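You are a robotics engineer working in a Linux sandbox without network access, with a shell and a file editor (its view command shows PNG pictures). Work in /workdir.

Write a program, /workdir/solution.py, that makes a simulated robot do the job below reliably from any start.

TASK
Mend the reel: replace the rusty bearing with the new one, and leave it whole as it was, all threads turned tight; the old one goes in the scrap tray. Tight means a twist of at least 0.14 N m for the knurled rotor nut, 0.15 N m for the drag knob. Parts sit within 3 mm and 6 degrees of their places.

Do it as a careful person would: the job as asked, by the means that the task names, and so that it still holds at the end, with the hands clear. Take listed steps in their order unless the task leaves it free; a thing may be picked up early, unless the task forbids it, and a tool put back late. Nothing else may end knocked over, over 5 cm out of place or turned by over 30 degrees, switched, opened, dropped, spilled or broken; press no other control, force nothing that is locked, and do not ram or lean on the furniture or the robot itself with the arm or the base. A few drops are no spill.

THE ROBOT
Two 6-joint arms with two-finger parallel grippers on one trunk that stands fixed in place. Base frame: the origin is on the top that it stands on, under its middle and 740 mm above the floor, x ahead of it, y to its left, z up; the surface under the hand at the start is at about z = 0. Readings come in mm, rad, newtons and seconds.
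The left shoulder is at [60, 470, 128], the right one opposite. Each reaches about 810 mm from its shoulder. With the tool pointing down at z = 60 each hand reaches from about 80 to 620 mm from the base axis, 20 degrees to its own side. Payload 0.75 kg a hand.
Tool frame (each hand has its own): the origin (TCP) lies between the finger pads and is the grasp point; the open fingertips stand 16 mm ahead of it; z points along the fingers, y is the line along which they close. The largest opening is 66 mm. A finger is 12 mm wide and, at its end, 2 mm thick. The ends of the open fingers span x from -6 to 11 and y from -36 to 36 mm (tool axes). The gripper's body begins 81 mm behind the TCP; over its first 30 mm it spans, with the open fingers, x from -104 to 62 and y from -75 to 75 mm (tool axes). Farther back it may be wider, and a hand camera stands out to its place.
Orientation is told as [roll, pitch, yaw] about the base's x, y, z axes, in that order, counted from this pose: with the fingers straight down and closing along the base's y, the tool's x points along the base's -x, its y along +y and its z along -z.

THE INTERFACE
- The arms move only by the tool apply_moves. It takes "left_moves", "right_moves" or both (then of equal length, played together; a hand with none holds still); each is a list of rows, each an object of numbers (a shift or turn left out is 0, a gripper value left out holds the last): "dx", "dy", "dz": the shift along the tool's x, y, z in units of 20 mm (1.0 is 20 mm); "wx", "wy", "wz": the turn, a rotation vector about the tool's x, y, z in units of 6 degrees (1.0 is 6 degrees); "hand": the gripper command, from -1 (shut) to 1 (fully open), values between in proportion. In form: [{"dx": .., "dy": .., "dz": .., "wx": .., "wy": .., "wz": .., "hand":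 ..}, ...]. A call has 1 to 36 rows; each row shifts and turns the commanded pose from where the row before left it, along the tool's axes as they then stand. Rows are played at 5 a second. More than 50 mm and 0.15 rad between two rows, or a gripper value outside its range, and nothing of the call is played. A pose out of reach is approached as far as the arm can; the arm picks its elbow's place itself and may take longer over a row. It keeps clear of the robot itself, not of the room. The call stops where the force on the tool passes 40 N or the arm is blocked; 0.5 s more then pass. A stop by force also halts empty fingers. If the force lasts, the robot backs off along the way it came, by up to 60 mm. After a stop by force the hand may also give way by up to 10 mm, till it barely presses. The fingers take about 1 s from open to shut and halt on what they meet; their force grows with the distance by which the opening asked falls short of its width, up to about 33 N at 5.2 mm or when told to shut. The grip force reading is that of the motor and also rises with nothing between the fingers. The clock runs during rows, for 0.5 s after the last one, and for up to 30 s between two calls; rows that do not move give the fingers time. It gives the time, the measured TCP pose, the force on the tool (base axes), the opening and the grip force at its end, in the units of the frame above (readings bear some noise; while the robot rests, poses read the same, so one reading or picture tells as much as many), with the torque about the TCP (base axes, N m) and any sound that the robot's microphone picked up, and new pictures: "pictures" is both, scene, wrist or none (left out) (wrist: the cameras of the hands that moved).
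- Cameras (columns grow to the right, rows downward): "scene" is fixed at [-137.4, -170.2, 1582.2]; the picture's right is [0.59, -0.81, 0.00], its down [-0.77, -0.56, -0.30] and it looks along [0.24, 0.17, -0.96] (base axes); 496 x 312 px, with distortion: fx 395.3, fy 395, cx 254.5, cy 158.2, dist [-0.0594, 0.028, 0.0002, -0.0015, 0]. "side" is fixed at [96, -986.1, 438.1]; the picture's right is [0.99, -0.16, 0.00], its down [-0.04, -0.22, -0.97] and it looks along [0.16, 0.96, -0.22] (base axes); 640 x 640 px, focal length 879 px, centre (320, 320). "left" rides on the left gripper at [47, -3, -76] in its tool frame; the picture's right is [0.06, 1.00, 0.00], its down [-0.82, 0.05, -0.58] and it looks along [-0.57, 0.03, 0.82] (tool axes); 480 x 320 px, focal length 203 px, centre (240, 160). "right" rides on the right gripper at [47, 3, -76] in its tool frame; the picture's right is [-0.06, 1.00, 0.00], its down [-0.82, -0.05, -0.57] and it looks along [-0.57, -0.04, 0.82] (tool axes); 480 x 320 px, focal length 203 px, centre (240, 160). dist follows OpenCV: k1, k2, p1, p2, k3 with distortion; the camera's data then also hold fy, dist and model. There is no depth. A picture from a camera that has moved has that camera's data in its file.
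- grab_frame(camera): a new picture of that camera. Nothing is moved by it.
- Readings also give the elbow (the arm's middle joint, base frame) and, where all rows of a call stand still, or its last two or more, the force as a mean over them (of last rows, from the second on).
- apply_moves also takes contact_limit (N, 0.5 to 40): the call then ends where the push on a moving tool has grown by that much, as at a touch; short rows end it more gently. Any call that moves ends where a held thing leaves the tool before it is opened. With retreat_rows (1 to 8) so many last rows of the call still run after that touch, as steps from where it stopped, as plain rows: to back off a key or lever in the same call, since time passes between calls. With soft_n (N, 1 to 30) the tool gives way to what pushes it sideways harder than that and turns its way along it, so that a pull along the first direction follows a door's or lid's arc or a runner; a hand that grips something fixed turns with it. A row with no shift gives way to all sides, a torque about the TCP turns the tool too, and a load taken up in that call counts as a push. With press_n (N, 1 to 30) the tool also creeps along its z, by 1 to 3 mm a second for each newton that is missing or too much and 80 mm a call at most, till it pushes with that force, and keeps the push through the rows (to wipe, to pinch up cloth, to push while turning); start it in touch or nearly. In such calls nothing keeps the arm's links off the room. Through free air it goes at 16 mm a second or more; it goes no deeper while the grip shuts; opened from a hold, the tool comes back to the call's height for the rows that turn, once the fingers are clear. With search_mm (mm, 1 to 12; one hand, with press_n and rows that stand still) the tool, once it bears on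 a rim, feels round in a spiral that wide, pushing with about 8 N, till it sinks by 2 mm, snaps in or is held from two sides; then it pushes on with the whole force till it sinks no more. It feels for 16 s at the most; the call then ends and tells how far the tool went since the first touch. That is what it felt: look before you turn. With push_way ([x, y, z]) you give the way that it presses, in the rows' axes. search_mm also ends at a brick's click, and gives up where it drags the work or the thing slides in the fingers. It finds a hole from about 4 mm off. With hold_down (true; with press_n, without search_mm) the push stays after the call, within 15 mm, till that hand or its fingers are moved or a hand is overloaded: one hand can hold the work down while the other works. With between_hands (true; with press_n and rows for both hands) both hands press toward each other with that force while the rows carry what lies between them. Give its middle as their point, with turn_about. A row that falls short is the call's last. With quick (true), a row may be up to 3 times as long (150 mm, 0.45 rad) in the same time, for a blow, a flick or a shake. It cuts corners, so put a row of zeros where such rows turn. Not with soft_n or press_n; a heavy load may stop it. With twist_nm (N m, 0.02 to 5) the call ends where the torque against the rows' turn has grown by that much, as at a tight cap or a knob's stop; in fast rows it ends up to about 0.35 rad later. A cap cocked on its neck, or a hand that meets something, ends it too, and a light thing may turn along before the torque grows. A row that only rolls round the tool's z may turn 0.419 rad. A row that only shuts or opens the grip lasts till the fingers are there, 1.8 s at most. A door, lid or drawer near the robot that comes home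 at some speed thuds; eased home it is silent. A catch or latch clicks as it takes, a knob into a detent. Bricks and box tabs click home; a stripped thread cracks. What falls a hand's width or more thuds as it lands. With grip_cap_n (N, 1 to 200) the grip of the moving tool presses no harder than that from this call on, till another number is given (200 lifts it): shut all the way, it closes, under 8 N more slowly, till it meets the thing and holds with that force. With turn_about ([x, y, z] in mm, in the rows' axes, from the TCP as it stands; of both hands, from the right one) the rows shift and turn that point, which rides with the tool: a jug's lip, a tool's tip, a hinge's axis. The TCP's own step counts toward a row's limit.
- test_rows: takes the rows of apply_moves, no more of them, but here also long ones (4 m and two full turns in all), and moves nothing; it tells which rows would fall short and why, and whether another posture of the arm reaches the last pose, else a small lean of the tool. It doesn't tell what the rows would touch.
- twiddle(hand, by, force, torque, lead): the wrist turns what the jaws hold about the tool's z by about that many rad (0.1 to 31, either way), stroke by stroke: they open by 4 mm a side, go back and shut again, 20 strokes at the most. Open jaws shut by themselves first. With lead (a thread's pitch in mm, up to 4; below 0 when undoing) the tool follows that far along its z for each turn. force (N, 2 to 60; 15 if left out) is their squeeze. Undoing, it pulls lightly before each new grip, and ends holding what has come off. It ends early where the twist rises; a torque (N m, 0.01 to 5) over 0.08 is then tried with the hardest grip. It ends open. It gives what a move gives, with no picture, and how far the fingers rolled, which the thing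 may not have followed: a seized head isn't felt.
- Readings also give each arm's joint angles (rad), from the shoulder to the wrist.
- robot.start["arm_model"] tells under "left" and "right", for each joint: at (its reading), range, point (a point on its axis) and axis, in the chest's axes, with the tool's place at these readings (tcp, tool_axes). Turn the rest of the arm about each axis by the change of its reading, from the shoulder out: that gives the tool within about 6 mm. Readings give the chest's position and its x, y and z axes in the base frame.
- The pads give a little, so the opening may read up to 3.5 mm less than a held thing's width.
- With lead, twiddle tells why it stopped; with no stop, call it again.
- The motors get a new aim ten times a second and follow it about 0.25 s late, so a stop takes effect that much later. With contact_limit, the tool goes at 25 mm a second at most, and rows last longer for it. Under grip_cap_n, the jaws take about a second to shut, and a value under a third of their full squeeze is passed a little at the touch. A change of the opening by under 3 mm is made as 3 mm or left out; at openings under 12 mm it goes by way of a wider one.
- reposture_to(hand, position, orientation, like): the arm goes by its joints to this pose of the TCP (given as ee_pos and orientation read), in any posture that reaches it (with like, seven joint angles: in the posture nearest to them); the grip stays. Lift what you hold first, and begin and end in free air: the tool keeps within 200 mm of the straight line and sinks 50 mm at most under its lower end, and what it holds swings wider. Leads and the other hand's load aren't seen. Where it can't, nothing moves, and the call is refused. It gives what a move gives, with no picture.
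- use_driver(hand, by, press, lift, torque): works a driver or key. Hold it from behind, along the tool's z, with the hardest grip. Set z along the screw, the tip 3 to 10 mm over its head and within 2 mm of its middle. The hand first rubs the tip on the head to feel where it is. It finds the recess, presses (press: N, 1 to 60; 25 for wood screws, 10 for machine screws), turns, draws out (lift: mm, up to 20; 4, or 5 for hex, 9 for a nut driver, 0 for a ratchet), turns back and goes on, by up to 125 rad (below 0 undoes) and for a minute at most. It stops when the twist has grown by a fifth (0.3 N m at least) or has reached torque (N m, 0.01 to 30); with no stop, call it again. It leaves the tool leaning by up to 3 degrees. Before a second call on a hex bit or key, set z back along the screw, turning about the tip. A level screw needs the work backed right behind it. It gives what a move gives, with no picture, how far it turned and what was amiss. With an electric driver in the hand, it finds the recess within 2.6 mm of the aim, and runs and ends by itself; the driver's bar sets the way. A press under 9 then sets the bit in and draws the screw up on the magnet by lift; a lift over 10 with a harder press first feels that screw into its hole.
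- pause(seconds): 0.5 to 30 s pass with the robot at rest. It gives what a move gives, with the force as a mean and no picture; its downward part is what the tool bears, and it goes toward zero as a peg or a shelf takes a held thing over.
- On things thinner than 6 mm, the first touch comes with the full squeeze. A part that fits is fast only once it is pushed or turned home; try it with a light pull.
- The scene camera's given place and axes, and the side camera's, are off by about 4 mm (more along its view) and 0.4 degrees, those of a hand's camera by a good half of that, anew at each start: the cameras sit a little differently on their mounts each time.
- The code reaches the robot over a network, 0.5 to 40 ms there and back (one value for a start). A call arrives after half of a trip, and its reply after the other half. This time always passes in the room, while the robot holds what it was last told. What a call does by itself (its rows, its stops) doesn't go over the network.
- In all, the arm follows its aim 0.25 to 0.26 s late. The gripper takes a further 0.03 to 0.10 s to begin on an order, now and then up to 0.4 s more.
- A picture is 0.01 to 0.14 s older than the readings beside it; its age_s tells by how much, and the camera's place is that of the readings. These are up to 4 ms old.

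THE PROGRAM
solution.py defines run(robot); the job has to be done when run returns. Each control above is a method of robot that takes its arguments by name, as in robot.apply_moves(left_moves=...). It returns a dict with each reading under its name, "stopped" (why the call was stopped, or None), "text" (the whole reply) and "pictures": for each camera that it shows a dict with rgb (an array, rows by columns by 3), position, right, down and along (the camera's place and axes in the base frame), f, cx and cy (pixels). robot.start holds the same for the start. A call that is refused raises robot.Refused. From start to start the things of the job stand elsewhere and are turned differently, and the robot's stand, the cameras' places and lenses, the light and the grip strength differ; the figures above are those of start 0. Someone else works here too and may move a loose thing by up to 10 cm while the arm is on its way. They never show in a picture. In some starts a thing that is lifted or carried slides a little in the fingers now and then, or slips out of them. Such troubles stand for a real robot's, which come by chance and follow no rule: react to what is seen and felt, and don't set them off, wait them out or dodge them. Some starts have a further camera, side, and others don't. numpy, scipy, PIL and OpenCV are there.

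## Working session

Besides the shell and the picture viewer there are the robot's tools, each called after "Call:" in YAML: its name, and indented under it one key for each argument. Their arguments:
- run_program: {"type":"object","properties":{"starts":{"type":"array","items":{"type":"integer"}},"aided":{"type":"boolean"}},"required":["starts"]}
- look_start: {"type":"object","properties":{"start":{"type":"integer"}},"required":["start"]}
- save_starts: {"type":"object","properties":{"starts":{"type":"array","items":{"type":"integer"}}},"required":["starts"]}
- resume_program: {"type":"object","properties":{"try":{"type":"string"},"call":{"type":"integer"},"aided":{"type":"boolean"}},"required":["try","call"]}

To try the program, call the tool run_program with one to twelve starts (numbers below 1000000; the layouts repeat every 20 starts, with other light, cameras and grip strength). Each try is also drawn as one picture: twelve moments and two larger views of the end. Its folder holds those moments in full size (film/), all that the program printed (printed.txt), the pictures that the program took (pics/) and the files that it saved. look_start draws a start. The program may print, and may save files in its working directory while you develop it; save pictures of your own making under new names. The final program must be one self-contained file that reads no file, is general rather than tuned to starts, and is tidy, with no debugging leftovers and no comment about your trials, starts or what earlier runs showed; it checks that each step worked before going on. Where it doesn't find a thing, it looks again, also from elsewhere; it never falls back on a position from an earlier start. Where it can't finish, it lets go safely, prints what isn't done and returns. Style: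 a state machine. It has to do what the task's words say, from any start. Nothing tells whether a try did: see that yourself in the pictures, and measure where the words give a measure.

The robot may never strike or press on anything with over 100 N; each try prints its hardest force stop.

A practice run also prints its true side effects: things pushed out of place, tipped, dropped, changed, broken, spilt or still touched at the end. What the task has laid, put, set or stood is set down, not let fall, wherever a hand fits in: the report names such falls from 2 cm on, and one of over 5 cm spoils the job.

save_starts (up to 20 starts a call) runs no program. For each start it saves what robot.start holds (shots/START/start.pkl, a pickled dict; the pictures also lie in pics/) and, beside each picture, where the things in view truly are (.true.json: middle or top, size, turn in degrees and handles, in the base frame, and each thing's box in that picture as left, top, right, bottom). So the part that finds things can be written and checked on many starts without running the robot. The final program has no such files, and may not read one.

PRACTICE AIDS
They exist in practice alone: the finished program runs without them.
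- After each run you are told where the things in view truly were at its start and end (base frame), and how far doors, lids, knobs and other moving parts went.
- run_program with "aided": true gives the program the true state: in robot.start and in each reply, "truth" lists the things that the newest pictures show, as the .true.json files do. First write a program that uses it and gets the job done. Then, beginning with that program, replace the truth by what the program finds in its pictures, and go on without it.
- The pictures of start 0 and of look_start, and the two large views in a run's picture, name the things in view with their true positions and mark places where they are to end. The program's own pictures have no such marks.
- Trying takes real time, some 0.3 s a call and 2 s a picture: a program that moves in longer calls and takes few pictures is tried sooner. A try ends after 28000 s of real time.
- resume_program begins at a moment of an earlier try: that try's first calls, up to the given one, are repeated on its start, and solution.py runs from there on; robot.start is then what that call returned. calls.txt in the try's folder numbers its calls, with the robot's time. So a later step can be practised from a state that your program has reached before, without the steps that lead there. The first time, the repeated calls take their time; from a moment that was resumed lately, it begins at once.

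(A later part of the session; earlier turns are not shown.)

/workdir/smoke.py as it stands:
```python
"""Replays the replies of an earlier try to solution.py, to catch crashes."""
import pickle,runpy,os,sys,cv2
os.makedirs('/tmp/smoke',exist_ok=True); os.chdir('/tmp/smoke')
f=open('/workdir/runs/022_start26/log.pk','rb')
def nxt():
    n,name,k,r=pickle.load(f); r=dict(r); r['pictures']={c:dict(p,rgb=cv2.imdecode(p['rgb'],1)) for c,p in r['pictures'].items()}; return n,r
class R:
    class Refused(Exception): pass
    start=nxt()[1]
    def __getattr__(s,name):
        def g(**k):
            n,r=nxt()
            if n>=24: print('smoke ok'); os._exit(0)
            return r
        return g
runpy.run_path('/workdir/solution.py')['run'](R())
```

```bash
cd /workdir; cat src/70_job.py
```

```text
# ---------------------------------------------------------------- the robot at the bench

class Worker:
    """The skills that the job's states are made of: moving, gripping and looking."""

    LEANS = vec(0, 15, -15, 25, -25, 33, -33, 40, -40) * DEG

    def __init__(self, robot):
        self.robot, self.bench = robot, Bench()
        self.arms = [Arm(robot, side, robot.start) for side in ("left", "right")]
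        self.main = self.helper = None  # the arm nearer the reel, and the other
        self.arm = None                 # the one that is at work
        self.part = None                # the part being handled
        self.held = None                # its pose in the tool frame while it is held
        self.yaw = 0.0                  # the hand's yaw for work on the shaft
        self.tried = []                 # the grasps that have come to nothing since the last good one

    # -------------------------------------------------- moving

    def travel(self, goal, arm=None, margin=14.0):
        arm = arm or self.arm
        points = hand_points(arm.width)
        if self.held and arm is self.arm:
            points = np.vstack([points, self.held.apply(self.part.corners())])
        arm.glide(*route(arm, goal, points, self.bench.solids(), margin))
        if norm((arm.station - goal)[:3]) > 20:
            raise Trouble(f"the {arm.side} arm did not get through")

    def rest(self, arm, swing=0.0):
        shoulder = arm.linkage.shoulder[:2]
        yaw = -np.sign(shoulder[1]) * swing
        self.travel(vec(*shoulder + 250 * toward(yaw), 330, yaw, 0), arm, margin=30)

    def use(self, arm):
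        """Makes this arm the working one."""
        if arm is not self.arm:
            self.rest(self.arm)
            self.arm = arm
        if not arm.calibrated:
            self.calibrate()

    def on_axis(self, z, yaw):
        return vec(*self.bench.reel.p[:2], z, yaw, 0)

    def at_shaft(self, point, within=10):
        return norm((point[:3] - self.bench.reel.p)[:2]) < within and point[2] > 80

    def rise(self):
        """Draws the hand straight up, out of whatever it is among."""
        here = self.arm.station
        z = SHAFT_TOP + 32 if self.at_shaft(here) else 90
        self.arm.glide(self.arm.within_reach(at_height(here, max(z, here[2] + 10))), step=10)

    # -------------------------------------------------- gripping

    def close(self, force=200):
        self.arm.grip(0, force)
        if not self.part.fits(self.arm.width):
            raise Trouble(f"the fingers did not close on the {self.part.name}")

    def release(self):
        self.held = None
        self.arm.grip(opening(self.part))

    def reach_down(self, grasp):
        """Lowers the open fingers round the part from just over it."""
        arm = self.arm
        arm.settle(at_height(grasp, arm.station[2]), 0.8)
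        if arm.creep(grasp, step=5, lag=4.5):
            raise Trouble(f"the fingers do not get round the {self.part.name}")
        arm.settle(grasp, 0.7)

    def just_over(self, grasp):
        return at_height(grasp, self.part.top(self.part.pose) + 25)

    def take_thread(self, yaw, force):
        """Rolls the open hand to this yaw and takes the threaded part anew."""
        arm, part = self.arm, self.part
        if arm.width < opening(part) - 4:
            self.release()
        arm.roll(yaw - arm.station[3])
        arm.settle(self.on_axis(part.pose.p[2] + part.grip, yaw), 1.0)
        self.close(force)

    def turn_thread(self, angle, **options):
        """Turns the held part, anticlockwise from above; tells whether the twist ended that."""
        arm, part = self.arm, self.part
        before = arm.station[3]
        ended = arm.roll(angle, **options)
        over = part.over + PITCH * (arm.station[3] - before) / (2 * np.pi)
        part.pose = self.bench.home(part, np.clip(over, 0, part.thread))
        return ended

    def foot(self):
        """Where the held part's foot is."""
        return self.arm.tool.apply(self.held.p)

    def tilt_in_hand(self):
        """The lean at which the held part hangs upright."""
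        return np.pi if self.part.by_faces else station_of(self.held.inverse(), 0)[4]

    def best_lean(self):
        return 0.0 if self.part.by_faces else np.clip(self.tilt_in_hand(), self.LEANS.min(), self.LEANS.max())

    def yaw_for_reel(self):
        """The hand's yaw at which the held part is turned as it belongs on the reel."""
        hanging = tool_pose(np.zeros(3), self.yaw, self.best_lean()) @ self.held
        way = self.main.bearing(self.bench.reel.p)
        return way + wrap(self.yaw + self.part.keyed * (heading(self.bench.reel) - heading(hanging)) - way)

    def station_for(self, point, yaw):
        """The station that holds the part as upright as may be, standing on this point."""
        lean = self.best_lean()
        hanging = tool_pose(np.zeros(3), yaw, lean) @ self.held
        lowest = (self.part.corners() @ hanging.R[2]).min()
        return np.r_[point - hanging.p - lowest * UP, yaw, lean]

    def reaches_tray(self, arm, lean=0.0):
        return self.bench.grasps(arm, self.bench.old, self.bench.tray_floor(), lean)[1].max() > 6

    def taker(self):
        """The arm that is to bring the part to its place."""
        return self.helper if self.part is self.bench.old and not self.reaches_tray(self.main) else self.main

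    def plan_grasp(self):
        """The arm, station and clearance for picking the part up: along its axis and by its taker, if may be."""
        part, taker, options = self.part, self.taker(), []
        for (pose, by_faces), arm, lean in itertools.product(part.holds(), self.arms, self.LEANS):
            part.by_faces = by_faces
            stations, gaps = self.bench.grasps(arm, part, pose, lean)
            askew = np.arccos(np.clip(-station_poses(stations)[1][:, :, 2] @ pose.R[:, 2], -1, 1))
            turn = abs(stations[:, 3] - (self.yaw if arm is self.main else arm.bearing(pose.p)))
            merits = (np.interp(gaps, (-1000, 9, 14), (-1000, 9, 10)) - 2 * askew - 0.3 * turn - by_faces * (3 + abs(lean))
                      - 3 * ((arm is not taker) | (askew > 6 * DEG)) - 0.3 * (arm is not taker)
                      - 2 * sum(norm((stations - tried) * [1, 1, 1, 30, 60]) < 20 for tried in self.tried))
            best = merits.argmax()
            options.append((merits[best], arm, stations[best], gaps[best], pose, by_faces))
        _, arm, station, gap, part.pose, part.by_faces = max(options, key=lambda option: option[0])
        return arm, station, gap

    def set_down(self, spot, yaw, place):
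        """Stands the held part on a spot, lets go, and sees whether it stands there."""
        arm, part, bench = self.arm, self.part, self.bench
        self.travel(raised(self.station_for(spot.p, yaw), 45))
        self.check_hold()
        station = self.station_for(spot.p, yaw)
        arm.glide(raised(station, 14), step=10)
        if not arm.creep(raised(station, -14), lag=3.5) or arm.station[2] > station[2] + 9:
            raise Trouble(f"the {part.name} finds no clear ground")
        pose = arm.tool @ self.held
        stands = pose.R[2, 2] > 0.8
        self.release()
        bench.put(part, place, upright(*pose.p[:2], spot.p[2], heading(pose)))
        arm.glide(raised(arm.station, 25), step=8)
        arm.glide(raised(station, Bench.HOVER))
        pose = stands and self.sight(self.look(), part.pose, part.doubt(part.pose, 2))
        bench.put(part, place if pose else "lost", pose)

    # -------------------------------------------------- looking

    def scan(self, *names):
        """Finds things from afar. The arms swing so that they hide nothing for good, and their cameras help out."""
        found, brightest = dict.fromkeys(names), 0
        for swing in vec(0, 70, 35, 85) * DEG:
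            for arm in self.arms:
                self.rest(arm, swing)
            picture = self.robot.grab_frame(camera="scene")["pictures"]["scene"]
            brightest = np.maximum(brightest, picture["rgb"])
            scene = View({**picture, "rgb": brightest})
            if swing:
                found = {name: found[name] or PATTERNS[name].spot(scene) for name in names}
                if all(found.values()):
                    return found, scene
        for arm in self.arms:
            view = arm.look()
            found = {name: found[name] or PATTERNS[name].spot(view) for name in names}
        return found, scene

    def calibrate(self):
        """Looks at the reel from several sides to learn where the working hand and its camera truly are."""
        arm, axis = self.arm, self.bench.reel.p[:2]
        if arm is self.main:
            views = ((30, 310, 0), (0, 280, 130), (0, 280, -130), (150, 170, 0), (0, 260, -50), (0, 250, 60))
        else:
            views = ((130, 290, 0), (150, 220, 40), (180, 140, -30), (180, 140, 25))
        arm.grip(66)
        seen = 0
        for back, z, turn in views:
            for yaw in arm.bearing(axis) + vec(0, 20, -20, 40, -40) * DEG:
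                station = arm.within_reach(vec(*axis - back * toward(yaw), z, yaw + turn * DEG, 0))
                if clearance(arm, station[None], hand_points(66), self.bench.solids())[0] > (20 if seen else 35):
                    self.travel(station, margin=14 if seen else 35)
                    seen += self.align(arm.look())
                    break
        if seen < 2:
            raise Trouble(f"the {arm.side} camera does not make out the reel")
        arm.calibrated = True

    def align(self, view):
        """Corrects the arm's calibration by the reel; tells whether that is made out in the view."""
        arm, reel, outline = self.arm, self.bench.reel, self.bench.reel_outline
        if view.sees(view.project(reel.apply(outline(reel.local(view.pose.p)).points))).sum() < 70:
            return False
        effort = (400, 3) if arm.calibrated else (4000, 8)
        found = fit(view, outline, reel, arm.calibration.doubt(arm.read, reel), *effort)
        if found.support > 0.5:
            arm.calibration.learn(arm.read, view, found, reel)
            view.pose = arm.calibration.camera(arm.read)
        return found.support > 0.5

    def look(self):
        view = self.arm.look()
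        if self.held:
            self.part.pose = self.arm.tool @ self.held
        self.align(view)
        return view

    def look_at(self, point, heights, eyes):
        """A picture of the point, from a place that is then added to the eyes; None if no new one is to be had."""
        options = []
        for arm in self.arms:
            for station, eye in zip(*self.bench.vantages(arm, point, heights)):
                if all(norm(eye - other) > 45 for other in eyes):
                    cost = norm(eye - point) + 10 * abs(station[3] - arm.bearing(point)) + 150 * (arm is not self.arm)
                    options.append((cost, arm, station, eye))
        if not options:
            return None
        _, arm, station, eye = min(options, key=lambda option: option[0])
        eyes.append(eye)
        self.use(arm)
        arm.grip(66)
        self.travel(station)
        return self.look()

    def look_down_shaft(self):
        self.use(self.main)
        arm, z = self.arm, max(SHAFT_TOP, self.part.pose.p[2] + self.part.height) + 30
        self.release()
        if self.at_shaft(arm.station):
            arm.glide(self.on_axis(z, arm.station[3]), step=12)
        else:
            self.travel(self.on_axis(z, self.yaw))
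        arm.settle(self.on_axis(z, arm.station[3]), 1.5)
        return self.look()

    def sight(self, view, guess, cov, share=0.62):
        """The pose of the part, which stands still near the guess, or None."""
        found = fit(view, self.part.outline, guess, cov + self.arm.calibration.doubt(self.arm.read, guess))
        return found.pose if self.part.shows(found, share) else None

    def sight_on_shaft(self, view, guess, shift=0.4, turn=3 * DEG, share=0.62):
        self.bench.mask_shaft(view, self.part.top(guess) + 12)
        return self.sight(view, guess, spread(shift, shift, 3, DEG, DEG, self.part.keyed * turn + 1e-3), share)

    def check_hold(self):
        """Measures how the part lies in the fingers; it can slide between them and swing about their tips."""
        part, view, tool = self.part, self.look(), self.arm.tool
        if not part.fits(self.arm.width):
            raise Trouble(f"the {part.name} has left the fingers")
        guess = tool @ self.held
        ways = np.kron(np.eye(2), tool.R)
        ways[:3, 4] = np.cross(tool.R[:, 1], guess.p - tool.apply(16 * UP))
        fits = []
        for slide, swing, samples in ((2, 3 * DEG, 1500), (5, 12 * DEG, 6000)):
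            cov = ways @ spread(slide, 0.4, slide, 0.5 * DEG, swing, part.keyed * 2 * DEG + 1e-3) @ ways.T
            fits.append(fit(view, part.outline, guess, cov, samples))
            if part.shows(fits[-1], 0.85):
                break
        found = max(fits, key=lambda found: found.merit)
        if not part.shows(found, 0.55):
            raise Trouble(f"the {part.name} is not made out in the fingers")
        self.held, part.pose = tool.inverse() @ found.pose, found.pose


# ---------------------------------------------------------------- the job

class Job(Worker):
    """A state machine: each state is a method that does one step, checks it and returns the next state."""

    STROKE = 300 * DEG
    TWIST = 0.28        # N m, read at the wrist: what counts as tight, with a margin for the wrist's friction
    PATIENCE = 14       # so often a part may be gone for
    ROUNDS = 16         # so many places a search may look at
    MISHAPS = 25        # so many steps may go wrong

    def __init__(self, robot):
        super().__init__(robot)
        self.chart = None   # the search that is under way
        self.mishaps = 0

    def run(self):
        state = self.survey
        while state and self.mishaps < self.MISHAPS + 4:
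            try:
                state = state()
            except (Trouble, self.robot.Refused) as trouble:
                print(f"{state.__name__}: {trouble}")
                self.mishaps += 1
                state = self.recover if self.arm and self.mishaps < self.MISHAPS else self.withdraw
        undone = self.bench.undone()
        print("Not done: " + "; ".join(undone) if undone else "The reel is mended and the rusty bearing is in the tray.")

    def survey(self):
        """Finds the things of the job, and chooses the arm that works on the reel."""
        bench = self.bench
        found, scene = self.scan(*PATTERNS)
        for name in ("reel", "tray"):
            if not found[name]:
                raise Trouble(f"the {name} is not found")
        bench.tray, bench.leaflet = found["tray"], found["leaflet"]
        bench.place_reel(found["reel"])
        bench.place_reel(fit(scene, bench.reel_outline, bench.reel, spread(6, 6, 0.01, 1e-4, 1e-4, 4 * DEG), 500, 4).pose)
        bench.put(bench.new, "table" if found["new bearing"] else "lost", found["new bearing"] or bench.reel)
        self.main, self.helper = sorted(self.arms, key=lambda arm: norm(arm.linkage.shoulder - bench.reel.p))
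        way = self.main.bearing(bench.reel.p)
        self.yaw = way + wrap(2 * (heading(bench.reel) - way)) / 2
        self.arm = self.helper
        self.use(self.main)
        return self.choose

    def choose(self):
        """Picks the next part to handle."""
        bench = self.bench
        lost = [part for part in bench.parts if part.place == "lost"]
        if lost:
            self.part, state = lost[0], self.search if self.chart else self.miss
        elif bench.old.place == "shaft" or bench.stack and not bench.stack[-1].home:
            self.part, state = bench.stack[-1], self.reach_round
        elif bench.old.place != "tray":
            self.part, state = bench.old, self.pick_up
        elif bench.next_part():
            self.part, state = bench.next_part(), self.pick_up
        else:
            return self.withdraw
        self.part.handled += 1
        return state if self.part.handled <= self.PATIENCE else self.withdraw

    # -------------------------------------------------- taking a part off the shaft

    def reach_round(self):
        """Brings the open fingers down round the topmost part on the shaft."""
        part, bench = self.part, self.bench
        if not self.sight_on_shaft(self.look_down_shaft(), part.pose) and not part.home:
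            bench.put(part, "lost")
            return self.choose
        grasp = grasp_station(part, part.pose, self.yaw + part.keyed * wrap(heading(part.pose) - heading(bench.reel)))
        self.arm.glide(self.just_over(grasp), step=10)
        self.reach_down(grasp)
        if part.thread and part.over < part.thread + 4:
            return self.unscrew if bench.old.place == "shaft" else self.screw_on
        self.close()
        return self.lift_off

    def unscrew(self):
        """Undoes the whole length of the thread, stroke by stroke."""
        part = self.part
        first = self.arm.bearing(self.bench.reel.p) - self.STROKE / 2
        turns = max(part.thread - part.over, 0) / PITCH + 0.5
        part.home = False
        for _ in range(int(np.ceil(turns * 2 * np.pi / self.STROKE))):
            self.take_thread(first, 25 if part.over else 200)
            self.turn_thread(self.STROKE)
        self.close()
        return self.lift_off

    def lift_off(self):
        """Draws the part up off the shaft."""
        arm, part, bench = self.arm, self.part, self.bench
        self.held, part.home = arm.tool.inverse() @ part.pose, False
        top = raised(arm.station, max(SHAFT_TOP + 16 - self.foot()[2], 10))
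        top[:2] += (bench.reel.p - self.foot())[:2]
        if part.thread and arm.creep(at_height(top, arm.station[2] + 10), step=2.5, lag=3.5):
            raise Trouble(f"the thread still holds the {part.name}")
        bench.put(part, "hand")
        if arm.creep(top, step=8, lag=7):
            raise Trouble(f"the {part.name} sticks on the shaft")
        arm.glide(np.r_[top[:3], self.yaw, 0])
        self.check_hold()
        return self.deliver

    # -------------------------------------------------- carrying

    def deliver(self):
        """Decides where the held part goes."""
        bench, part, tilt = self.bench, self.part, self.tilt_in_hand()
        if part is bench.old and tilt == self.best_lean() and self.reaches_tray(self.arm, tilt):
            return self.scrap
        if part is bench.next_part() and self.arm is self.main and abs(tilt) < 5 * DEG:
            return self.slide_on
        return self.put_down

    def put_down(self):
        """Stands the part on a free spot from which the arm that needs it next can take it."""
        arm, part, bench, taker = self.arm, self.part, self.bench, self.taker()
        lean = self.best_lean() * (abs(self.best_lean()) > 5 * DEG)
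        side = np.sign(arm.linkage.shoulder[1])

        def cost(spots):
            if arm is not taker:
                return np.maximum(*(norm(spots - each.linkage.shoulder) for each in self.arms))
            if part in (bench.old, bench.new):
                return norm(spots - part.pose.p)
            return norm(spots - bench.reel.p) + 3 * np.maximum(80 - side * spots[:, 1], 0)

        margins = (75, 50, 22, 14, 7) if abs(self.tilt_in_hand() - lean) > 25 * DEG else (22, 14, 7)
        if part.keyed:
            yaw = self.yaw_for_reel()
            spot = bench.free_spot(part, [(arm, lean, [yaw]), (taker, 0, [self.yaw])], cost, margins)
        else:
            spot = bench.free_spot(part, [(arm, lean, None), (taker, 0, None)], cost, margins)
            yaw = bench.best_grasp(arm, part, spot, arm.station[3], lean)[3]
        bench.shunned.append(spot.p)
        self.set_down(spot, yaw, "table")
        bench.shunned.pop()
        return self.choose

    def scrap(self):
        """Stands the rusty bearing in the tray."""
        arm, bench = self.arm, self.bench
        station = bench.best_grasp(arm, self.part, bench.tray_floor(), arm.station[3], self.best_lean())
        self.travel(arm.within_reach(at_height(station, 150)))
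        view = self.look()
        cov = spread(8, 8, 1, 0.3 * DEG, 0.3 * DEG, 5 * DEG) + arm.calibration.doubt(arm.read, bench.tray)
        found = fit(view, tray_outline, bench.tray, cov, 3000)
        tray = found.pose if found.support > 0.65 else self.scan("tray")[0]["tray"]
        if not tray:
            raise Trouble("the tray is not found")
        moved, bench.tray = norm(tray.p - bench.tray.p) > 12, tray
        if moved:
            return self.deliver
        self.set_down(bench.tray_floor(), station[3], "tray")
        return self.choose

    def pick_up(self):
        """Takes the part from the table, looking again on the way down."""
        part, bench = self.part, self.bench
        arm, grasp, gap = self.plan_grasp()
        if gap < 1:
            if part is bench.old and bench.in_tray(part.pose.p):
                bench.put(part, "tray")
                return self.choose
            self.lose()
            raise Trouble(f"no hand gets at the {part.name}")
        self.tried.append(grasp)
        self.use(arm)
        self.release()
        self.travel(raised(grasp, Bench.HOVER))
        for shift in (5, 2):
            pose = self.sight(self.look(), part.pose, part.doubt(part.pose, shift))
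            if not pose:
                return self.lose()
            grasp = grasp_station(part, pose, grasp[3] + wrap(heading(pose) - heading(part.pose)), grasp[4])
            part.pose = pose
            arm.glide(self.just_over(grasp), step=12)
        self.reach_down(grasp)
        self.close()
        self.held = arm.tool.inverse() @ part.pose
        if not part.by_faces:
            self.held = squared(self.held)
        bench.put(part, "hand")
        arm.glide(raised(grasp, 40), step=10)
        self.check_hold()
        part.blanks, self.tried = (), []
        return self.deliver

    # -------------------------------------------------- putting a part onto the shaft

    def slide_on(self):
        """Lowers the part over the shaft till it rests on its seat or on its thread, feeling round if it catches."""
        arm, part, bench = self.arm, self.part, self.bench
        self.travel(self.station_for(bench.reel.p + UP * (SHAFT_TOP + 16), self.yaw_for_reel()))
        self.check_hold()
        rest, rise = part.seat + part.thread, -6
        for radius, angle in [(0, 0), *itertools.product((1.3, 2.6), vec(0, 180, 60, 240, 120, 300) * DEG)]:
            if abs(self.tilt_in_hand()) > 9 * DEG:
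                break
            goal = self.station_for(bench.reel.p + vec(*radius * toward(angle), part.seat - 10), self.yaw_for_reel())
            arm.settle(at_height(goal, arm.station[2] + rise), 0.5)
            arm.creep(goal)
            if self.foot()[2] > rest + 2:
                self.check_hold()
            if self.foot()[2] < rest + 3.5:
                bench.put(part, "shaft", bench.home(part, part.thread))
                return self.screw_on if part.thread else self.let_go
            rise = 5
        raise Trouble(f"the {part.name} does not go onto the shaft")

    def screw_on(self):
        """Runs the part down its thread, with a grip so light that it slips at the seat."""
        arm, part = self.arm, self.part
        first = arm.bearing(self.bench.reel.p) + self.STROKE / 2
        for _ in range(int(part.thread / PITCH * 2)):
            if not self.held:
                self.take_thread(first, 15)
            if part.over > part.thread - 1.3 * PITCH or not part.over:
                arm.glide(self.on_axis(arm.station[2] - 2, arm.station[3]), trust=0)
            step = 0.4 if part.over > 2 * PITCH else 0.17
            ended = self.turn_thread(first - self.STROKE - arm.station[3], twist_nm=0.13, step=step)
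            self.release()
            if ended:
                return self.tighten
        raise Trouble(f"the {part.name} does not draw tight")

    def tighten(self):
        """Turns on by degrees with a firm grip till the twist is reached; a part that jams early comes off again."""
        arm, part = self.arm, self.part
        self.take_thread(self.yaw, 28)
        twists = [0.0]
        for _ in range(40):
            self.turn_thread(-DEG)
            twists.append(arm.value("ft_torque")[2])
            if np.mean(twists[-2:]) > self.TWIST or twists[-1] > 1.4 * self.TWIST:
                jammed, part.pose = part.over > 2 * PITCH, self.bench.home(part)
                return self.unscrew if jammed else self.let_go
        self.release()
        part.handled += 1
        return self.screw_on if part.handled <= self.PATIENCE else self.withdraw

    def let_go(self):
        """Opens the fingers, rises and sees whether the part is at its place."""
        part, bench = self.part, self.bench
        pose = self.sight_on_shaft(self.look_down_shaft(), part.pose)
        if not pose:
            bench.put(part, "lost")
        elif pose.p[2] > part.seat + 5 or abs(wrap(heading(pose) - heading(part.pose))) > 4.5 * DEG:
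            part.pose = upright(*part.pose.p[:2], pose.p[2], heading(pose))
        else:
            part.home = True
        return self.choose

    # -------------------------------------------------- finding a part that has slipped or been moved

    def lose(self):
        """Gives up the place at which the part was thought to be."""
        self.part.blanks += (self.part.middle(self.part.pose),)
        self.bench.put(self.part, "lost")
        return self.choose

    def miss(self):
        """Looks for the part on the shaft, if it was last there, and else begins a search of the table."""
        part, bench = self.part, self.bench
        last = part.pose
        if self.at_shaft(last.p, 140):
            seated = part.pose = upright(*bench.reel.p[:2], part.seat + part.thread, heading(last))
            view = self.look_down_shaft()
            pose = self.sight_on_shaft(view, seated, turn=15 * DEG, share=0.72)
            if pose:
                pose = upright(*seated.p, heading(pose))
            elif part.seat < SLEEVE_TOP:
                pose = self.sight_on_shaft(view, Pose(vec(*seated.p[:2], SLEEVE_TOP), seated.R), 2, 15 * DEG, 0.72)
            if pose:
                bench.put(part, "shaft", pose)
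                return self.choose
        part.pose = last
        self.chart = Chart(part, [solid for solid in bench.solids() if solid.top > 10])
        self.note_suspects(self.look())
        return self.search

    def note_suspects(self, view):
        part, bench, chart = self.part, self.bench, self.chart
        bench.mask(view)
        fits = [part.fit_resting(view, bench.ground(point), 0.2 * part.width) for point in chart.spots(view)]
        signs = sorted((part.evidence(view, found) * chart.worth(found.pose.p), *part.middle(found.pose))
                       for found in fits)
        chart.suspects = [vec(*point) for strength, *point in signs[-2:] if strength > 2.5]

    def search(self):
        """Looks at the place where the part is now likeliest to be."""
        chart = self.chart
        if chart.suspects:
            return self.inspect
        if chart.rounds >= self.ROUNDS:
            return self.withdraw
        view = self.look_at(chart.next_point(), (170, 240), chart.eyes)
        chart.rounds += 1 if view else 0.25
        if view:
            self.note_suspects(view)
        return self.search

    def inspect(self):
        """Looks from close by at what may be the part, and from a further side if that leaves a doubt."""
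        part, bench = self.part, self.bench
        point, eyes, total = self.chart.suspects.pop(), [], 0
        for needed in (8, 11):
            view = self.look_at(point, (90, 130, 180, 240), eyes)
            if not view:
                break
            bench.mask(view)
            found = part.fit_resting(view, bench.ground(point), 5)
            evidence = part.evidence(view, found)
            total += evidence
            if evidence < 3:
                break
            if total > needed:
                bench.put(part, "table", found.pose)
                self.chart = None
                return self.choose
        part.blanks += (point,)
        return self.search

    # -------------------------------------------------- after a step that went wrong, and at the end

    def recover(self):
        """Gets the hand clear and sees what has become of the part."""
        arm, part, bench = self.arm, self.part, self.bench
        if part and part.place == "hand":
            arm.grip(0)
            part.pose = arm.tool @ self.held
            clear = raised(arm.station, max(SHAFT_TOP + 16 - part.pose.p[2], 5))
            if not part.fits(arm.width):
                bench.put(part, "lost")
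            elif self.at_shaft(part.pose.p) and arm.creep(clear, step=5, lag=7):
                bench.put(part, "shaft", bench.home(part, self.foot()[2] - part.seat))
            else:
                self.rise()
                return self.put_down
        if part:
            self.release()
        self.rise()
        return self.choose

    def withdraw(self):
        """Sets down what is still held, and draws the hand back."""
        if self.part and self.part.place == "hand" and self.part.fits(self.arm.width):
            self.put_down()
        if self.arm:
            self.held = None
            self.arm.grip(66)
            self.rise()
            self.rest(self.arm)


def run(robot):
    Job(robot).run()
```

```bash
cd /workdir; python -u smoke.py 2>&1 | tail -5; tail -5 solution.py
```

```text
smoke ok
def _in2(job):
    r=_ins(job)
    if job.part.place=='table': _say('FOUND',job.part.name,job.part.middle(job.part.pose),'tilt %.0f'%(np.arccos(np.clip(job.part.pose.R[2,2],-1,1))/DEG),'true',_true(job,job.part.name))
    return r
_in2.__name__='inspect'; Job.inspect=_in2
```

Call:
run_program:
  starts: [40,41,42,43,45,46,47,48,49,53,54,56]
  aided: true

```text
start 40: the program ran to its end; ended at 398 s after 221 calls; force stops 0; side effects: rl spool on the floor; picture: runs/024_start40/film.png
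truly, at the start (base frame, mm): new bearing middle [173.0, -117.0, 8.0], turned -44.0 degrees; reel rotor middle [300.0, 84.0, 120.0], turned -90.0 degrees; loaded spool middle [300.0, 100.0, 149.0], turned -90.0 degrees; drag pack middle [300.0, 100.0, 178.0], turned -90.0 degrees; drag knob middle [300.0, 100.0, 198.0], turned -90.0 degrees; scrap tray inside top [369.0, -74.0, 4.0], turned 19.0 degrees; leaflet middle [543.0, 396.0, 133.0], turned -79.0 degrees
truly, at the end (base frame, mm): new bearing middle [173.0, -117.0, 8.0], turned -44.0 degrees; reel rotor middle [300.0, 84.0, 120.0], turned -90.0 degrees; loaded spool middle [-607.0, 173.0, -711.0], turned -128.0 degrees; drag pack middle [180.0, 101.0, 6.0], turned 135.0 degrees; knurled rotor nut middle [300.0, 100.0, 137.0], turned -90.0 degrees; drag knob middle [278.0, 188.0, 14.0], turned -172.0 degrees; scrap tray inside top [369.0, -74.0, 4.0], turned 19.0 degrees; leaflet middle [543.0, 396.0, 133.0], turned -79.0 degrees
Not done: the rusty bearing is not in the tray; the new bearing is not
calls 221 t 397.9

start 41: the program ran to its end; ended at 641 s after 373 calls; force stops 0; side effects: none; picture: runs/024_start41/film.png
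truly, at the start (base frame, mm): new bearing middle [157.0, -1.0, 8.0], turned 50.0 degrees; reel rotor middle [200.0, 84.0, 120.0], turned -90.0 degrees; loaded spool middle [200.0, 100.0, 149.0], turned -90.0 degrees; drag pack middle [200.0, 100.0, 178.0], turned -90.0 degrees; drag knob middle [200.0, 100.0, 198.0], turned -90.0 degrees; scrap tray inside top [270.0, -110.0, 4.0], turned -69.0 degrees; leaflet middle [369.0, 416.0, 133.0], turned -74.0 degrees; scrap tray middle [270.0, -110.0, 15.0], turned -69.0 degrees
truly, at the end (base frame, mm): 
Not done: the rusty bearing is not in the tray; the new bearing is not
calls 373 t 640.7

start 42: the program ran to its end; ended at 408 s after 183 calls; force stops 0; side effects: none; picture: runs/024_start42/film.png
truly, at the start (base frame, mm): new bearing middle [269.0, -193.0, 8.0], turned -108.0 degrees; reel rotor middle [250.0, 134.0, 120.0], turned -90.0 degrees; loaded spool middle [250.0, 150.0, 149.0], turned -90.0 degrees; drag pack middle [250.0, 150.0, 178.0], turned -90.0 degrees; drag knob middle [250.0, 150.0, 198.0], turned -90.0 degrees; scrap tray inside top [139.0, 27.0, 4.0], turned -152.0 degrees; leaflet middle [468.0, 448.0, 133.0], turned -77.0 degrees; scrap tray middle [139.0, 27.0, 15.0], turned -152.0 degrees
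truly, at the end (base frame, mm): new bearing middle [269.0, -193.0, 8.0], turned -108.0 degrees; reel rotor middle [250.0, 134.0, 120.0], turned -90.0 degrees; loaded spool middle [250.0, 150.0, 149.0], turned -90.0 degrees; drag pack middle [250.0, 150.0, 178.0], turned -90.0 degrees; drag knob middle [-94.0, 170.0, 14.0], turned 118.0 degrees; scrap tray inside top [139.0, 27.0, 4.0], turned -152.0 degrees; leaflet middle [468.0, 448.0, 133.0], turned -77.0 degrees
Not done: the rusty bearing is not in the tray; the new bearing is not
calls 183 t 407.6

start 43: the program ran to its end; ended at 1413 s after 1007 calls; force stops 0; side effects: rl rusty was dropped, not set down; picture: runs/024_start43/film.png
truly, at the start (base frame, mm): new bearing middle [92.0, -132.0, 8.0], turned -61.0 degrees; reel rotor middle [200.0, 84.0, 120.0], turned -90.0 degrees; loaded spool middle [200.0, 100.0, 149.0], turned -90.0 degrees; drag pack middle [200.0, 100.0, 178.0], turned -90.0 degrees; drag knob middle [200.0, 100.0, 198.0], turned -90.0 degrees; scrap tray inside top [222.0, -185.0, 4.0], turned -90.0 degrees; leaflet middle [464.0, 304.0, 133.0], turned -85.0 degrees; scrap tray middle [222.0, -185.0, 15.0], turned -90.0 degrees
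truly, at the end (base frame, mm): new bearing middle [200.0, 100.0, 103.0], turned -118.0 degrees; reel rotor middle [201.0, 84.0, 120.0], turned -89.0 degrees; loaded spool middle [199.0, 100.0, 149.0], turned -89.0 degrees; drag pack middle [201.0, 100.0, 178.0], turned -57.0 degrees; drag knob middle [200.0, 100.0, 198.0], turned 49.0 degrees; rusty bearing middle [223.0, -185.0, 12.0], turned 47.0 degrees; scrap tray inside top [222.0, -184.0, 4.0], turned -90.0 degrees; leaflet middle [464.0, 304.0, 133.0], turned -85.0 degrees; scrap tray middle [222.0, -184.0, 15.0], turned -90.0 degrees
The reel is mended and the rusty bearing is in the tray.
calls 1007 t 1413.2

start 45: the program ran to its end; ended at 809 s after 519 calls; force stops 0; side effects: none; picture: runs/024_start45/film.png
truly, at the start (base frame, mm): new bearing middle [123.0, -35.0, 8.0], turned 79.0 degrees; reel rotor middle [250.0, 84.0, 120.0], turned -90.0 degrees; loaded spool middle [250.0, 100.0, 149.0], turned -90.0 degrees; drag pack middle [250.0, 100.0, 178.0], turned -90.0 degrees; drag knob middle [250.0, 100.0, 198.0], turned -90.0 degrees; scrap tray inside top [293.0, -237.0, 4.0], turned 4.0 degrees; scrap tray middle [293.0, -237.0, 15.0], turned 4.0 degrees; leaflet middle [415.0, 388.0, 133.0], turned -111.0 degrees
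truly, at the end (base frame, mm): new bearing middle [250.0, 99.0, 103.0], turned 107.0 degrees; reel rotor middle [26.0, 86.0, 26.0], turned -87.0 degrees; loaded spool middle [131.0, 208.0, 23.0], turned -90.0 degrees; drag pack middle [210.0, 240.0, 6.0], turned -60.0 degrees; knurled rotor nut middle [99.0, 82.0, 18.0], turned 116.0 degrees; drag knob middle [131.0, 130.0, 14.0], turned -91.0 degrees; rusty bearing middle [293.0, -237.0, 12.0], turned -58.0 degrees; scrap tray inside top [293.0, -237.0, 4.0], turned 4.0 degrees; leaflet middle [415.0, 388.0, 133.0], turned -111.0 degrees; scrap tray middle [293.0, -237.0, 15.0], turned 4.0 degrees
Not done: the rotor is not at its place; the rotor nut is not at its p
calls 519 t 808.9

start 46: the program ran to its end; ended at 1336 s after 988 calls; force stops 1, the hardest at 40 N; side effects: none; picture: runs/024_start46/film.png
truly, at the start (base frame, mm): new bearing middle [271.0, 23.0, 8.0], turned -140.0 degrees; reel rotor middle [250.0, 134.0, 120.0], turned -90.0 degrees; loaded spool middle [250.0, 150.0, 149.0], turned -90.0 degrees; drag pack middle [250.0, 150.0, 178.0], turned -90.0 degrees; drag knob middle [250.0, 150.0, 198.0], turned -90.0 degrees; scrap tray inside top [221.0, -127.0, 4.0], turned 7.0 degrees; leaflet middle [509.0, 440.0, 133.0], turned -99.0 degrees
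truly, at the end (base frame, mm): new bearing middle [250.0, 150.0, 103.0], turned -135.0 degrees; reel rotor middle [250.0, 134.0, 120.0], turned -89.0 degrees; loaded spool middle [250.0, 149.0, 149.0], turned 165.0 degrees; drag pack middle [250.0, 149.0, 178.0], turned -152.0 degrees; drag knob middle [250.0, 150.0, 198.0], turned 89.0 degrees; rusty bearing middle [220.0, -127.0, 12.0], turned -59.0 degrees; scrap tray inside top [221.0, -127.0, 4.0], turned 7.0 degrees; leaflet middle [509.0, 440.0, 133.0], turned -99.0 degrees
The reel is mended and the rusty bearing is in the tray.
calls 988 t 1335.5

start 47: the program ran to its end; ended at 698 s after 412 calls; force stops 0; side effects: rl rusty was dropped, not set down; picture: runs/024_start47/film.png
truly, at the start (base frame, mm): new bearing middle [212.0, -61.0, 8.0], turned 147.0 degrees; reel rotor middle [200.0, 34.0, 120.0], turned -90.0 degrees; loaded spool middle [200.0, 50.0, 149.0], turned -90.0 degrees; drag pack middle [200.0, 50.0, 178.0], turned -90.0 degrees; drag knob middle [200.0, 50.0, 198.0], turned -90.0 degrees; scrap tray inside top [162.0, -180.0, 4.0], turned -29.0 degrees; scrap tray middle [162.0, -180.0, 15.0], turned -29.0 degrees; leaflet middle [508.0, 264.0, 133.0], turned -95.0 degrees
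truly, at the end (base frame, mm): 
Not done: the rusty bearing is not in the tray; the new bearing is not
calls 412 t 698.3

start 48: the program ran to its end; ended at 870 s after 641 calls; force stops 0; side effects: none; picture: runs/024_start48/film.png
truly, at the start (base frame, mm): new bearing middle [168.0, -3.0, 8.0], turned 152.0 degrees; reel rotor middle [300.0, 84.0, 120.0], turned -90.0 degrees; loaded spool middle [300.0, 100.0, 149.0], turned -90.0 degrees; drag pack middle [300.0, 100.0, 178.0], turned -90.0 degrees; drag knob middle [300.0, 100.0, 198.0], turned -90.0 degrees; scrap tray inside top [206.0, -155.0, 4.0], turned -63.0 degrees; leaflet middle [544.0, 457.0, 133.0], turned -98.0 degrees
truly, at the end (base frame, mm): new bearing middle [300.0, 100.0, 103.0], turned 145.0 degrees; reel rotor middle [300.0, 84.0, 120.0], turned -90.0 degrees; loaded spool middle [271.0, 283.0, 23.0], turned -99.0 degrees; drag pack middle [183.0, 121.0, 6.0], turned 120.0 degrees; knurled rotor nut middle [256.0, 192.0, 14.0], turned -93.0 degrees; drag knob middle [311.0, 215.0, 14.0], turned 88.0 degrees; rusty bearing middle [209.0, -153.0, 12.0], turned -48.0 degrees; scrap tray inside top [206.0, -155.0, 4.0], turned -63.0 degrees; leaflet middle [544.0, 457.0, 133.0], turned -98.0 degrees
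Not done: the rotor nut is not at its place and tight; the spool is no
calls 641 t 870.0

start 49: the program ran to its end; ended at 1039 s after 777 calls; force stops 0; side effects: none; picture: runs/024_start49/film.png
truly, at the start (base frame, mm): new bearing middle [182.0, -80.0, 8.0], turned -145.0 degrees; reel rotor middle [300.0, 84.0, 120.0], turned -90.0 degrees; loaded spool middle [300.0, 100.0, 149.0], turned -90.0 degrees; drag pack middle [300.0, 100.0, 178.0], turned -90.0 degrees; drag knob middle [300.0, 100.0, 198.0], turned -90.0 degrees; scrap tray inside top [342.0, -91.0, 4.0], turned 178.0 degrees
truly, at the end (base frame, mm): new bearing middle [300.0, 100.0, 103.0], turned -103.0 degrees; reel rotor middle [300.0, 84.0, 120.0], turned -90.0 degrees; loaded spool middle [301.0, 100.0, 149.0], turned -90.0 degrees; drag pack middle [300.0, 99.0, 178.0], turned -90.0 degrees; drag knob middle [300.0, 100.0, 198.0], turned 60.0 degrees; rusty bearing middle [344.0, -90.0, 12.0], turned -86.0 degrees; scrap tray inside top [342.0, -91.0, 4.0], turned 178.0 degrees; leaflet middle [557.0, 456.0, 133.0], turned -98.0 degrees
The reel is mended and the rusty bearing is in the tray.
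calls 777 t 1038.9

start 53: the program ran to its end; ended at 1107 s after 852 calls; force stops 0; side effects: none; picture: runs/024_start53/film.png
truly, at the start (base frame, mm): new bearing middle [290.0, -113.0, 8.0], turned -60.0 degrees; reel rotor middle [300.0, 34.0, 120.0], turned -90.0 degrees; loaded spool middle [300.0, 50.0, 149.0], turned -90.0 degrees; drag pack middle [300.0, 50.0, 178.0], turned -90.0 degrees; drag knob middle [300.0, 50.0, 198.0], turned -90.0 degrees; scrap tray inside top [160.0, -13.0, 4.0], turned 48.0 degrees; leaflet middle [523.0, 418.0, 133.0], turned -102.0 degrees
truly, at the end (base frame, mm): new bearing middle [300.0, 50.0, 103.0], turned 12.0 degrees; reel rotor middle [300.0, 34.0, 120.0], turned -90.0 degrees; loaded spool middle [300.0, 49.0, 149.0], turned -90.0 degrees; drag pack middle [301.0, 50.0, 178.0], turned -165.0 degrees; drag knob middle [300.0, 50.0, 198.0], turned 54.0 degrees; rusty bearing middle [159.0, -15.0, 12.0], turned -100.0 degrees; scrap tray inside top [160.0, -13.0, 4.0], turned 48.0 degrees; leaflet middle [523.0, 418.0, 133.0], turned -102.0 degrees
The reel is mended and the rusty bearing is in the tray.
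calls 852 t 1107.0

start 54: the program ran to its end; ended at 1098 s after 827 calls; force stops 0; side effects: none; picture: runs/024_start54/film.png
truly, at the start (base frame, mm): new bearing middle [320.0, 48.0, 8.0], turned 175.0 degrees; reel rotor middle [250.0, 134.0, 120.0], turned -90.0 degrees; loaded spool middle [250.0, 150.0, 149.0], turned -90.0 degrees; drag pack middle [250.0, 150.0, 178.0], turned -90.0 degrees; drag knob middle [250.0, 150.0, 198.0], turned -90.0 degrees; scrap tray inside top [192.0, -126.0, 4.0], turned 70.0 degrees; leaflet middle [506.0, 398.0, 133.0], turned -82.0 degrees
truly, at the end (base frame, mm): new bearing middle [250.0, 150.0, 103.0], turned -128.0 degrees; reel rotor middle [251.0, 134.0, 120.0], turned -89.0 degrees; loaded spool middle [251.0, 150.0, 149.0], turned -120.0 degrees; drag pack middle [251.0, 150.0, 178.0], turned -90.0 degrees; drag knob middle [250.0, 150.0, 198.0], turned 61.0 degrees; rusty bearing middle [191.0, -126.0, 12.0], turned -172.0 degrees; scrap tray inside top [192.0, -126.0, 4.0], turned 70.0 degrees; leaflet middle [506.0, 398.0, 133.0], turned -82.0 degrees
The reel is mended and the rusty bearing is in the tray.
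calls 827 t 1097.9

start 56: the program ran to its end; ended at 994 s after 664 calls; force stops 0; side effects: none; picture: runs/024_start56/film.png
truly, at the start (base frame, mm): new bearing middle [196.0, 23.0, 8.0], turned 100.0 degrees; reel rotor middle [250.0, 34.0, 120.0], turned -90.0 degrees; loaded spool middle [250.0, 50.0, 149.0], turned -90.0 degrees; drag pack middle [250.0, 50.0, 178.0], turned -90.0 degrees; drag knob middle [250.0, 50.0, 198.0], turned -90.0 degrees; scrap tray inside top [333.0, -106.0, 4.0], turned 37.0 degrees; leaflet middle [508.0, 271.0, 133.0], turned -73.0 degrees; scrap tray middle [333.0, -106.0, 15.0], turned 37.0 degrees
truly, at the end (base frame, mm): 
Not done: the rotor nut is not at its place and tight; the spool is no
calls 664 t 994.5
```

```bash
cd /workdir; python sm.py 024
```

```text
== 024_start40 
   DROP tilted 155 spool [360.6 218.3 155.2] 159:miss(spoo) 160:search 160:inspec 164:search 164:inspec 167:search+++++++++++++++ 212:inspec 215:search+ 218:withdr
== 024_start41 
   DROP 159 spool [258.4 248.8 177.5] 162:miss(spoo) 163:search 163:inspec < spool [223. 209. 22] tilt 180 true [201 100 232] -90 tilt 0 n 158> 169:reach_(nut) 224:lift_o 241:put_do 255:reach_(roto) 266:lift_o 
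   DROP 284 rotor [ 85.1 184.3 210.8] 287:miss(roto) 288:search+ 291:inspec 304:search 304:inspec 307:search+++++++ 330:inspec 336:search++++ 349:inspec 353:search+ 356:inspec 359:search+++ 370:withdr
== 024_start42 
   DROP 80 drag knob [182.8 139.6 222.2] 83:miss(knob) 87:search 87:inspec 90:search+ 93:inspec 96:search 96:inspec 99:search+ 102:inspec 108:search+ 111:inspec 114:search 114:inspec 117:search+ 120:inspec 123:search 123:inspec 126:search++++ 138:inspec 141:search++++++ 160:inspec 163:search++ 180:withdr
== 024_start43 350:miss(bear) 351:search+++++ 368:inspec < rusty bearing [ 82 -85 7] tilt 0 true [78 -92 8] -39 tilt 0 n 371> 371:pick_u(bear) 388:scrap 
   DROP 389 rusty bearing [ 225.3 -174.3  148.7] 392:miss(bear) 393:search+ 396:inspec < rusty bearing [ 224 -171 12] tilt 0 true [220 -178 12] 43 tilt 0 n 399> 399:pick_u(bear) 413:scrap 429:pick_u(bear) 442:put_do 
   DROP 443 new bearing [ 117.  -102.9   75.5] 446:miss(bear) 447:search+ 450:inspec < new bearing [ 101 -127 14] tilt 88 true [96 -134 14] -156 tilt 90 n 453> 453:pick_u(bear) 470:put_do 484:pick_u(bear) 504:slide_ 551:pick_u(roto) 
   DROP 631 rotor nut [182.8 156.2 202.9] 634:miss(nut) 638:search 638:inspec < rotor nut [169 344 13] tilt 90 true [166 339 14] -7 tilt 90 n 641> 641:pick_u(nut) 658:put_do 
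   DROP tilted 661 rotor nut [164.8 327.3  94.5] 665:miss(nut) 666:search 666:inspec < rotor nut [169 346 13] tilt 82 true [166 341 13] 7 tilt 82 n 669> 669:pick_u(nut) 684:put_do 698:pick_u(nut) 712:slide_ 809:pick_u(spoo) 
   DROP 880 drag pack [ 97.6 175.8 193.8] 883:miss(pack) 887:search 887:inspec 890:search+ 893:inspec < drag pack [103 154 5. ] tilt 0 true [100 149 6] 133 tilt 0 n 896> 896:pick_u(pack) 910:slide_ 931:pick_u(knob) 948:slide_ 1004:withdr
== 024_start45 362:miss(bear) 363:search 363:inspec < new bearing [120 27 8] tilt 0 true [117 34 8] 77 tilt 0 n 366> 366:pick_u(bear) 382:slide_ 431:pick_u(roto) 446:slide_ 
   DROP 447 rotor [ 39.7 135.4 129. ] 450:miss(roto) 451:search+++++ 469:inspec 473:search+ 476:inspec 479:search+ 482:inspec 485:search+++++++++ 516:withdr
== 024_start46 
   DROP tilted 156 spool [150.7 249.8 211.1] 160:miss(spoo) 164:search+ 167:inspec < spool [153. 256 23] tilt 0 true [149 264 23] 163 tilt 0 n 170> 170:reach_(nut) 215:lift_o 232:put_do 245:reach_(roto) 260:lift_o 
   !#367 the right arm was stopped in row 4 (right hand): the held thing left the tool 370:miss(bear) 371:search 371:inspec < rusty bearing [107 -1 7] tilt 0 true [101 7 8] -47 tilt 0 n 377> 377:pick_u(bear) 396:scrap 412:pick_u(bear) 433:slide_ 481:pick_u(roto) 550:miss(nut) 551:search 551:inspec < rotor nut [289 331 18] tilt 0 true [286 339 18] 90 tilt 0 n 554> 554:pick_u(nut) 571:slide_ 669:pick_u(spoo) 684:slide_ 719:pick_u(pack) 
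   DROP tilted 779 drag knob [112.1 126.8 170.6] 783:miss(knob) 787:search 787:inspec 790:search+ 793:inspec < drag knob [128 18 15] tilt 128 true [122 26 13] -151 tilt 128 n 796> 796:pick_u(knob) 816:put_do 
   DROP 817 drag knob [ 130.9 -191.4  256.8] 820:miss(knob) 821:search++ 827:inspec < drag knob [ 32. -306 14] tilt 0 true [23 -298 14] -177 tilt 0 n 830> 830:pick_u(knob) 848:put_do 862:pick_u(knob) 883:slide_ 
   !#891 the left arm was stopped in row 1 (left hand): the force on the tool passed its limit at 40 N  897:put_do 912:pick_u(knob) 928:slide_ 985:withdr
== 024_start47 
   DROP 118 drag pack [208.8 133.8 204.1] 121:miss(pack) 125:search+ 128:inspec < drag pack [219 137 16] tilt 90 true [218 134 16] 0 tilt 90 n 131> 131:reach_(spoo) 145:lift_o 158:put_do 172:reach_(nut) 216:lift_o 
   DROP tilted 327 rusty bearing [ 94.4 -44.7 108. ] 331:miss(bear) 335:search+++ 344:inspec 357:search+ 360:inspec 366:search+++++++++++++ 409:withdr
== 024_start48 
   DROP tilted 161 spool [261.3 285.  212.2] 165:miss(spoo) 166:search 166:inspec < spool [269 285 23] tilt 0 true [271 283 23] -99 tilt 0 n 169> 169:reach_(nut) 225:lift_o 242:put_do 
   DROP tilted 245 rotor nut [141.5 265.9 147.7] 249:miss(nut) 250:search++++ 262:inspec < rotor nut [254 194 12] tilt 89 true [256 192 14] -93 tilt 90 n 265> 265:reach_(roto) 277:lift_o 294:put_do 308:reach_(bear) 318:lift_o 
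   DROP 464 rotor [186.2 129.9 212.7] 467:miss(roto) 471:search+ 474:inspec 477:search+ 480:inspec < rotor [101. 216 31. ] tilt 0 true [105 199 30] -76 tilt 0 n 483> 483:pick_u(roto) 498:slide_ 548:pick_u(nut) 
   !#548 no hand gets at the rotor nut  550:miss(nut) 551:search 551:inspec 554:search+ 557:inspec < rotor nut [255 194 12] tilt 90 true [256 192 14] -93 tilt 90 n 560> 560:pick_u(nut) 
   !#560 no hand gets at the rotor nut  562:miss(nut) 563:search 563:inspec < rotor nut [255 194 12] tilt 91 true [256 192 14] -93 tilt 90 n 566> 566:pick_u(nut) ! 568:miss(nut) 569:search 569:inspec < rotor nut [255 194 12] tilt 89 true [256 192 14] -93 tilt 90 n 572> 572:pick_u(nut) ! 574:miss(nut) 575:search 575:inspec < rotor nut [255 194 12] tilt 91 true [256 192 14] -93 tilt 90 n 578> 578:pick_u(nut) ! 580:miss(nut) 581:search 581:inspec < rotor nut [255 194 12] tilt 90 true [256 192 14] -93 tilt 90 n 584> 584:pick_u(nut) ! 586:miss(nut) 587:search 587:inspec < rotor nut [255 194 12] tilt 90 true [256 192 14] -93 tilt 90 n 590> 590:pick_u(nut) ! 592:miss(nut) 593:search 593:inspec < rotor nut [255 195. 13. ] tilt 89 true [256 192 14] -93 tilt 90 n 596> 596:pick_u(nut) ! 598:miss(nut) 599:search 599:inspec < rotor nut [255 194 12] tilt 90 true [256 192 14] -93 tilt 90 n 602> 602:pick_u(nut) ! 604:miss(nut) 605:search 605:inspec < rotor nut [255 194 12] tilt 91 true [256 
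== 024_start49 
   DROP 320 rusty bearing [166.7  34.7 193.7] 323:miss(bear) 324:search 324:inspec < rusty bearing [221 57 6] tilt 0 true [219 50 8] -93 tilt 0 n 330> 330:pick_u(bear) 354:scrap 370:pick_u(bear) 
   !#373 the left arm did not get through  375:pick_u(bear) 391:slide_ 440:pick_u(roto) 455:slide_ 504:pick_u(nut) 518:slide_ 774:withdr
== 024_start53 445:miss(roto) 446:search 446:inspec < rotor [239 263 30] tilt 0 true [236 253 30] -86 tilt 0 n 449> 449:pick_u(roto) 464:slide_ 514:pick_u(nut) 531:slide_ 619:pick_u(spoo) 
   DROP tilted 691 drag pack [284.  176.5 167.3] 695:miss(pack) 699:search 699:inspec < drag pack [383 268 6] tilt 0 true [378 276 6] -59 tilt 0 n 702> 702:pick_u(pack) 718:put_do 732:pick_u(pack) 745:slide_ 768:pick_u(knob) 849:withdr
== 024_start54 
   DROP 356 rusty bearing [ 195.8 -132.8  128. ] 359:miss(bear) 360:search+ 363:inspec 366:search 366:inspec < rusty bearing [110 -50 7] tilt 0 true [109 -47 8] -172 tilt 0 n 370> 370:pick_u(bear) 387:scrap 404:pick_u(bear) 418:slide_ 467:pick_u(roto) 824:withdr
== 024_start56 
   DROP tilted 83 drag knob [235.4 164.9  45.7] 87:miss(knob) 88:search 88:inspec < drag knob [246 162 15] tilt 128 true [258 156 13] 58 tilt 128 n 91> 91:reach_(pack) 104:lift_o 111:put_do 125:reach_(spoo) 136:lift_o 
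   DROP 225 rotor nut [175.1 185.9 173.3] 228:miss(nut) 229:search++++ 241:inspec 244:search+ 247:inspec < rotor nut [285 136 18. ] tilt 180 true [249 48 231] 72 tilt 0 n 224> 250:reach_(roto) 261:lift_o 278:put_do 292:reach_(bear) 302:lift_o 
   DROP 422 new bearing [147.9  25.7 127.5] 425:miss(bear) 429:search+ 432:inspec < new bearing [157 21 7] tilt 0 true [167 17 8] 87 tilt 0 n 435> 435:pick_u(bear) 453:slide_ 498:pick_u(roto) 513:slide_ 560:pick_u(nut) 
   !#560 no hand gets at the rotor nut  562:miss(nut) 563:search+ 566:inspec < rotor nut [285 136. 17] tilt 180 true [249 48 231] 72 tilt 0 n 224> 569:pick_u(nut) 
   !#569 no hand gets at the rotor nut  571:miss(nut) 572:search 572:inspec < rotor nut [285 135 17] tilt 180 true [249 48 231] 72 tilt 0 n 224> 575:pick_u(nut) ! 577:miss(nut) 578:search+ 581:inspec 584:search++ 590:inspec 593:search+++ 602:inspec < rotor nut [285 136. 17] tilt 180 true [249 48 231] 72 tilt 0 n 224> 605:pick_u(nut) ! 607:miss(nut) 608:search++++++++++++++++ 658:inspec 661:search 661:withdr
```

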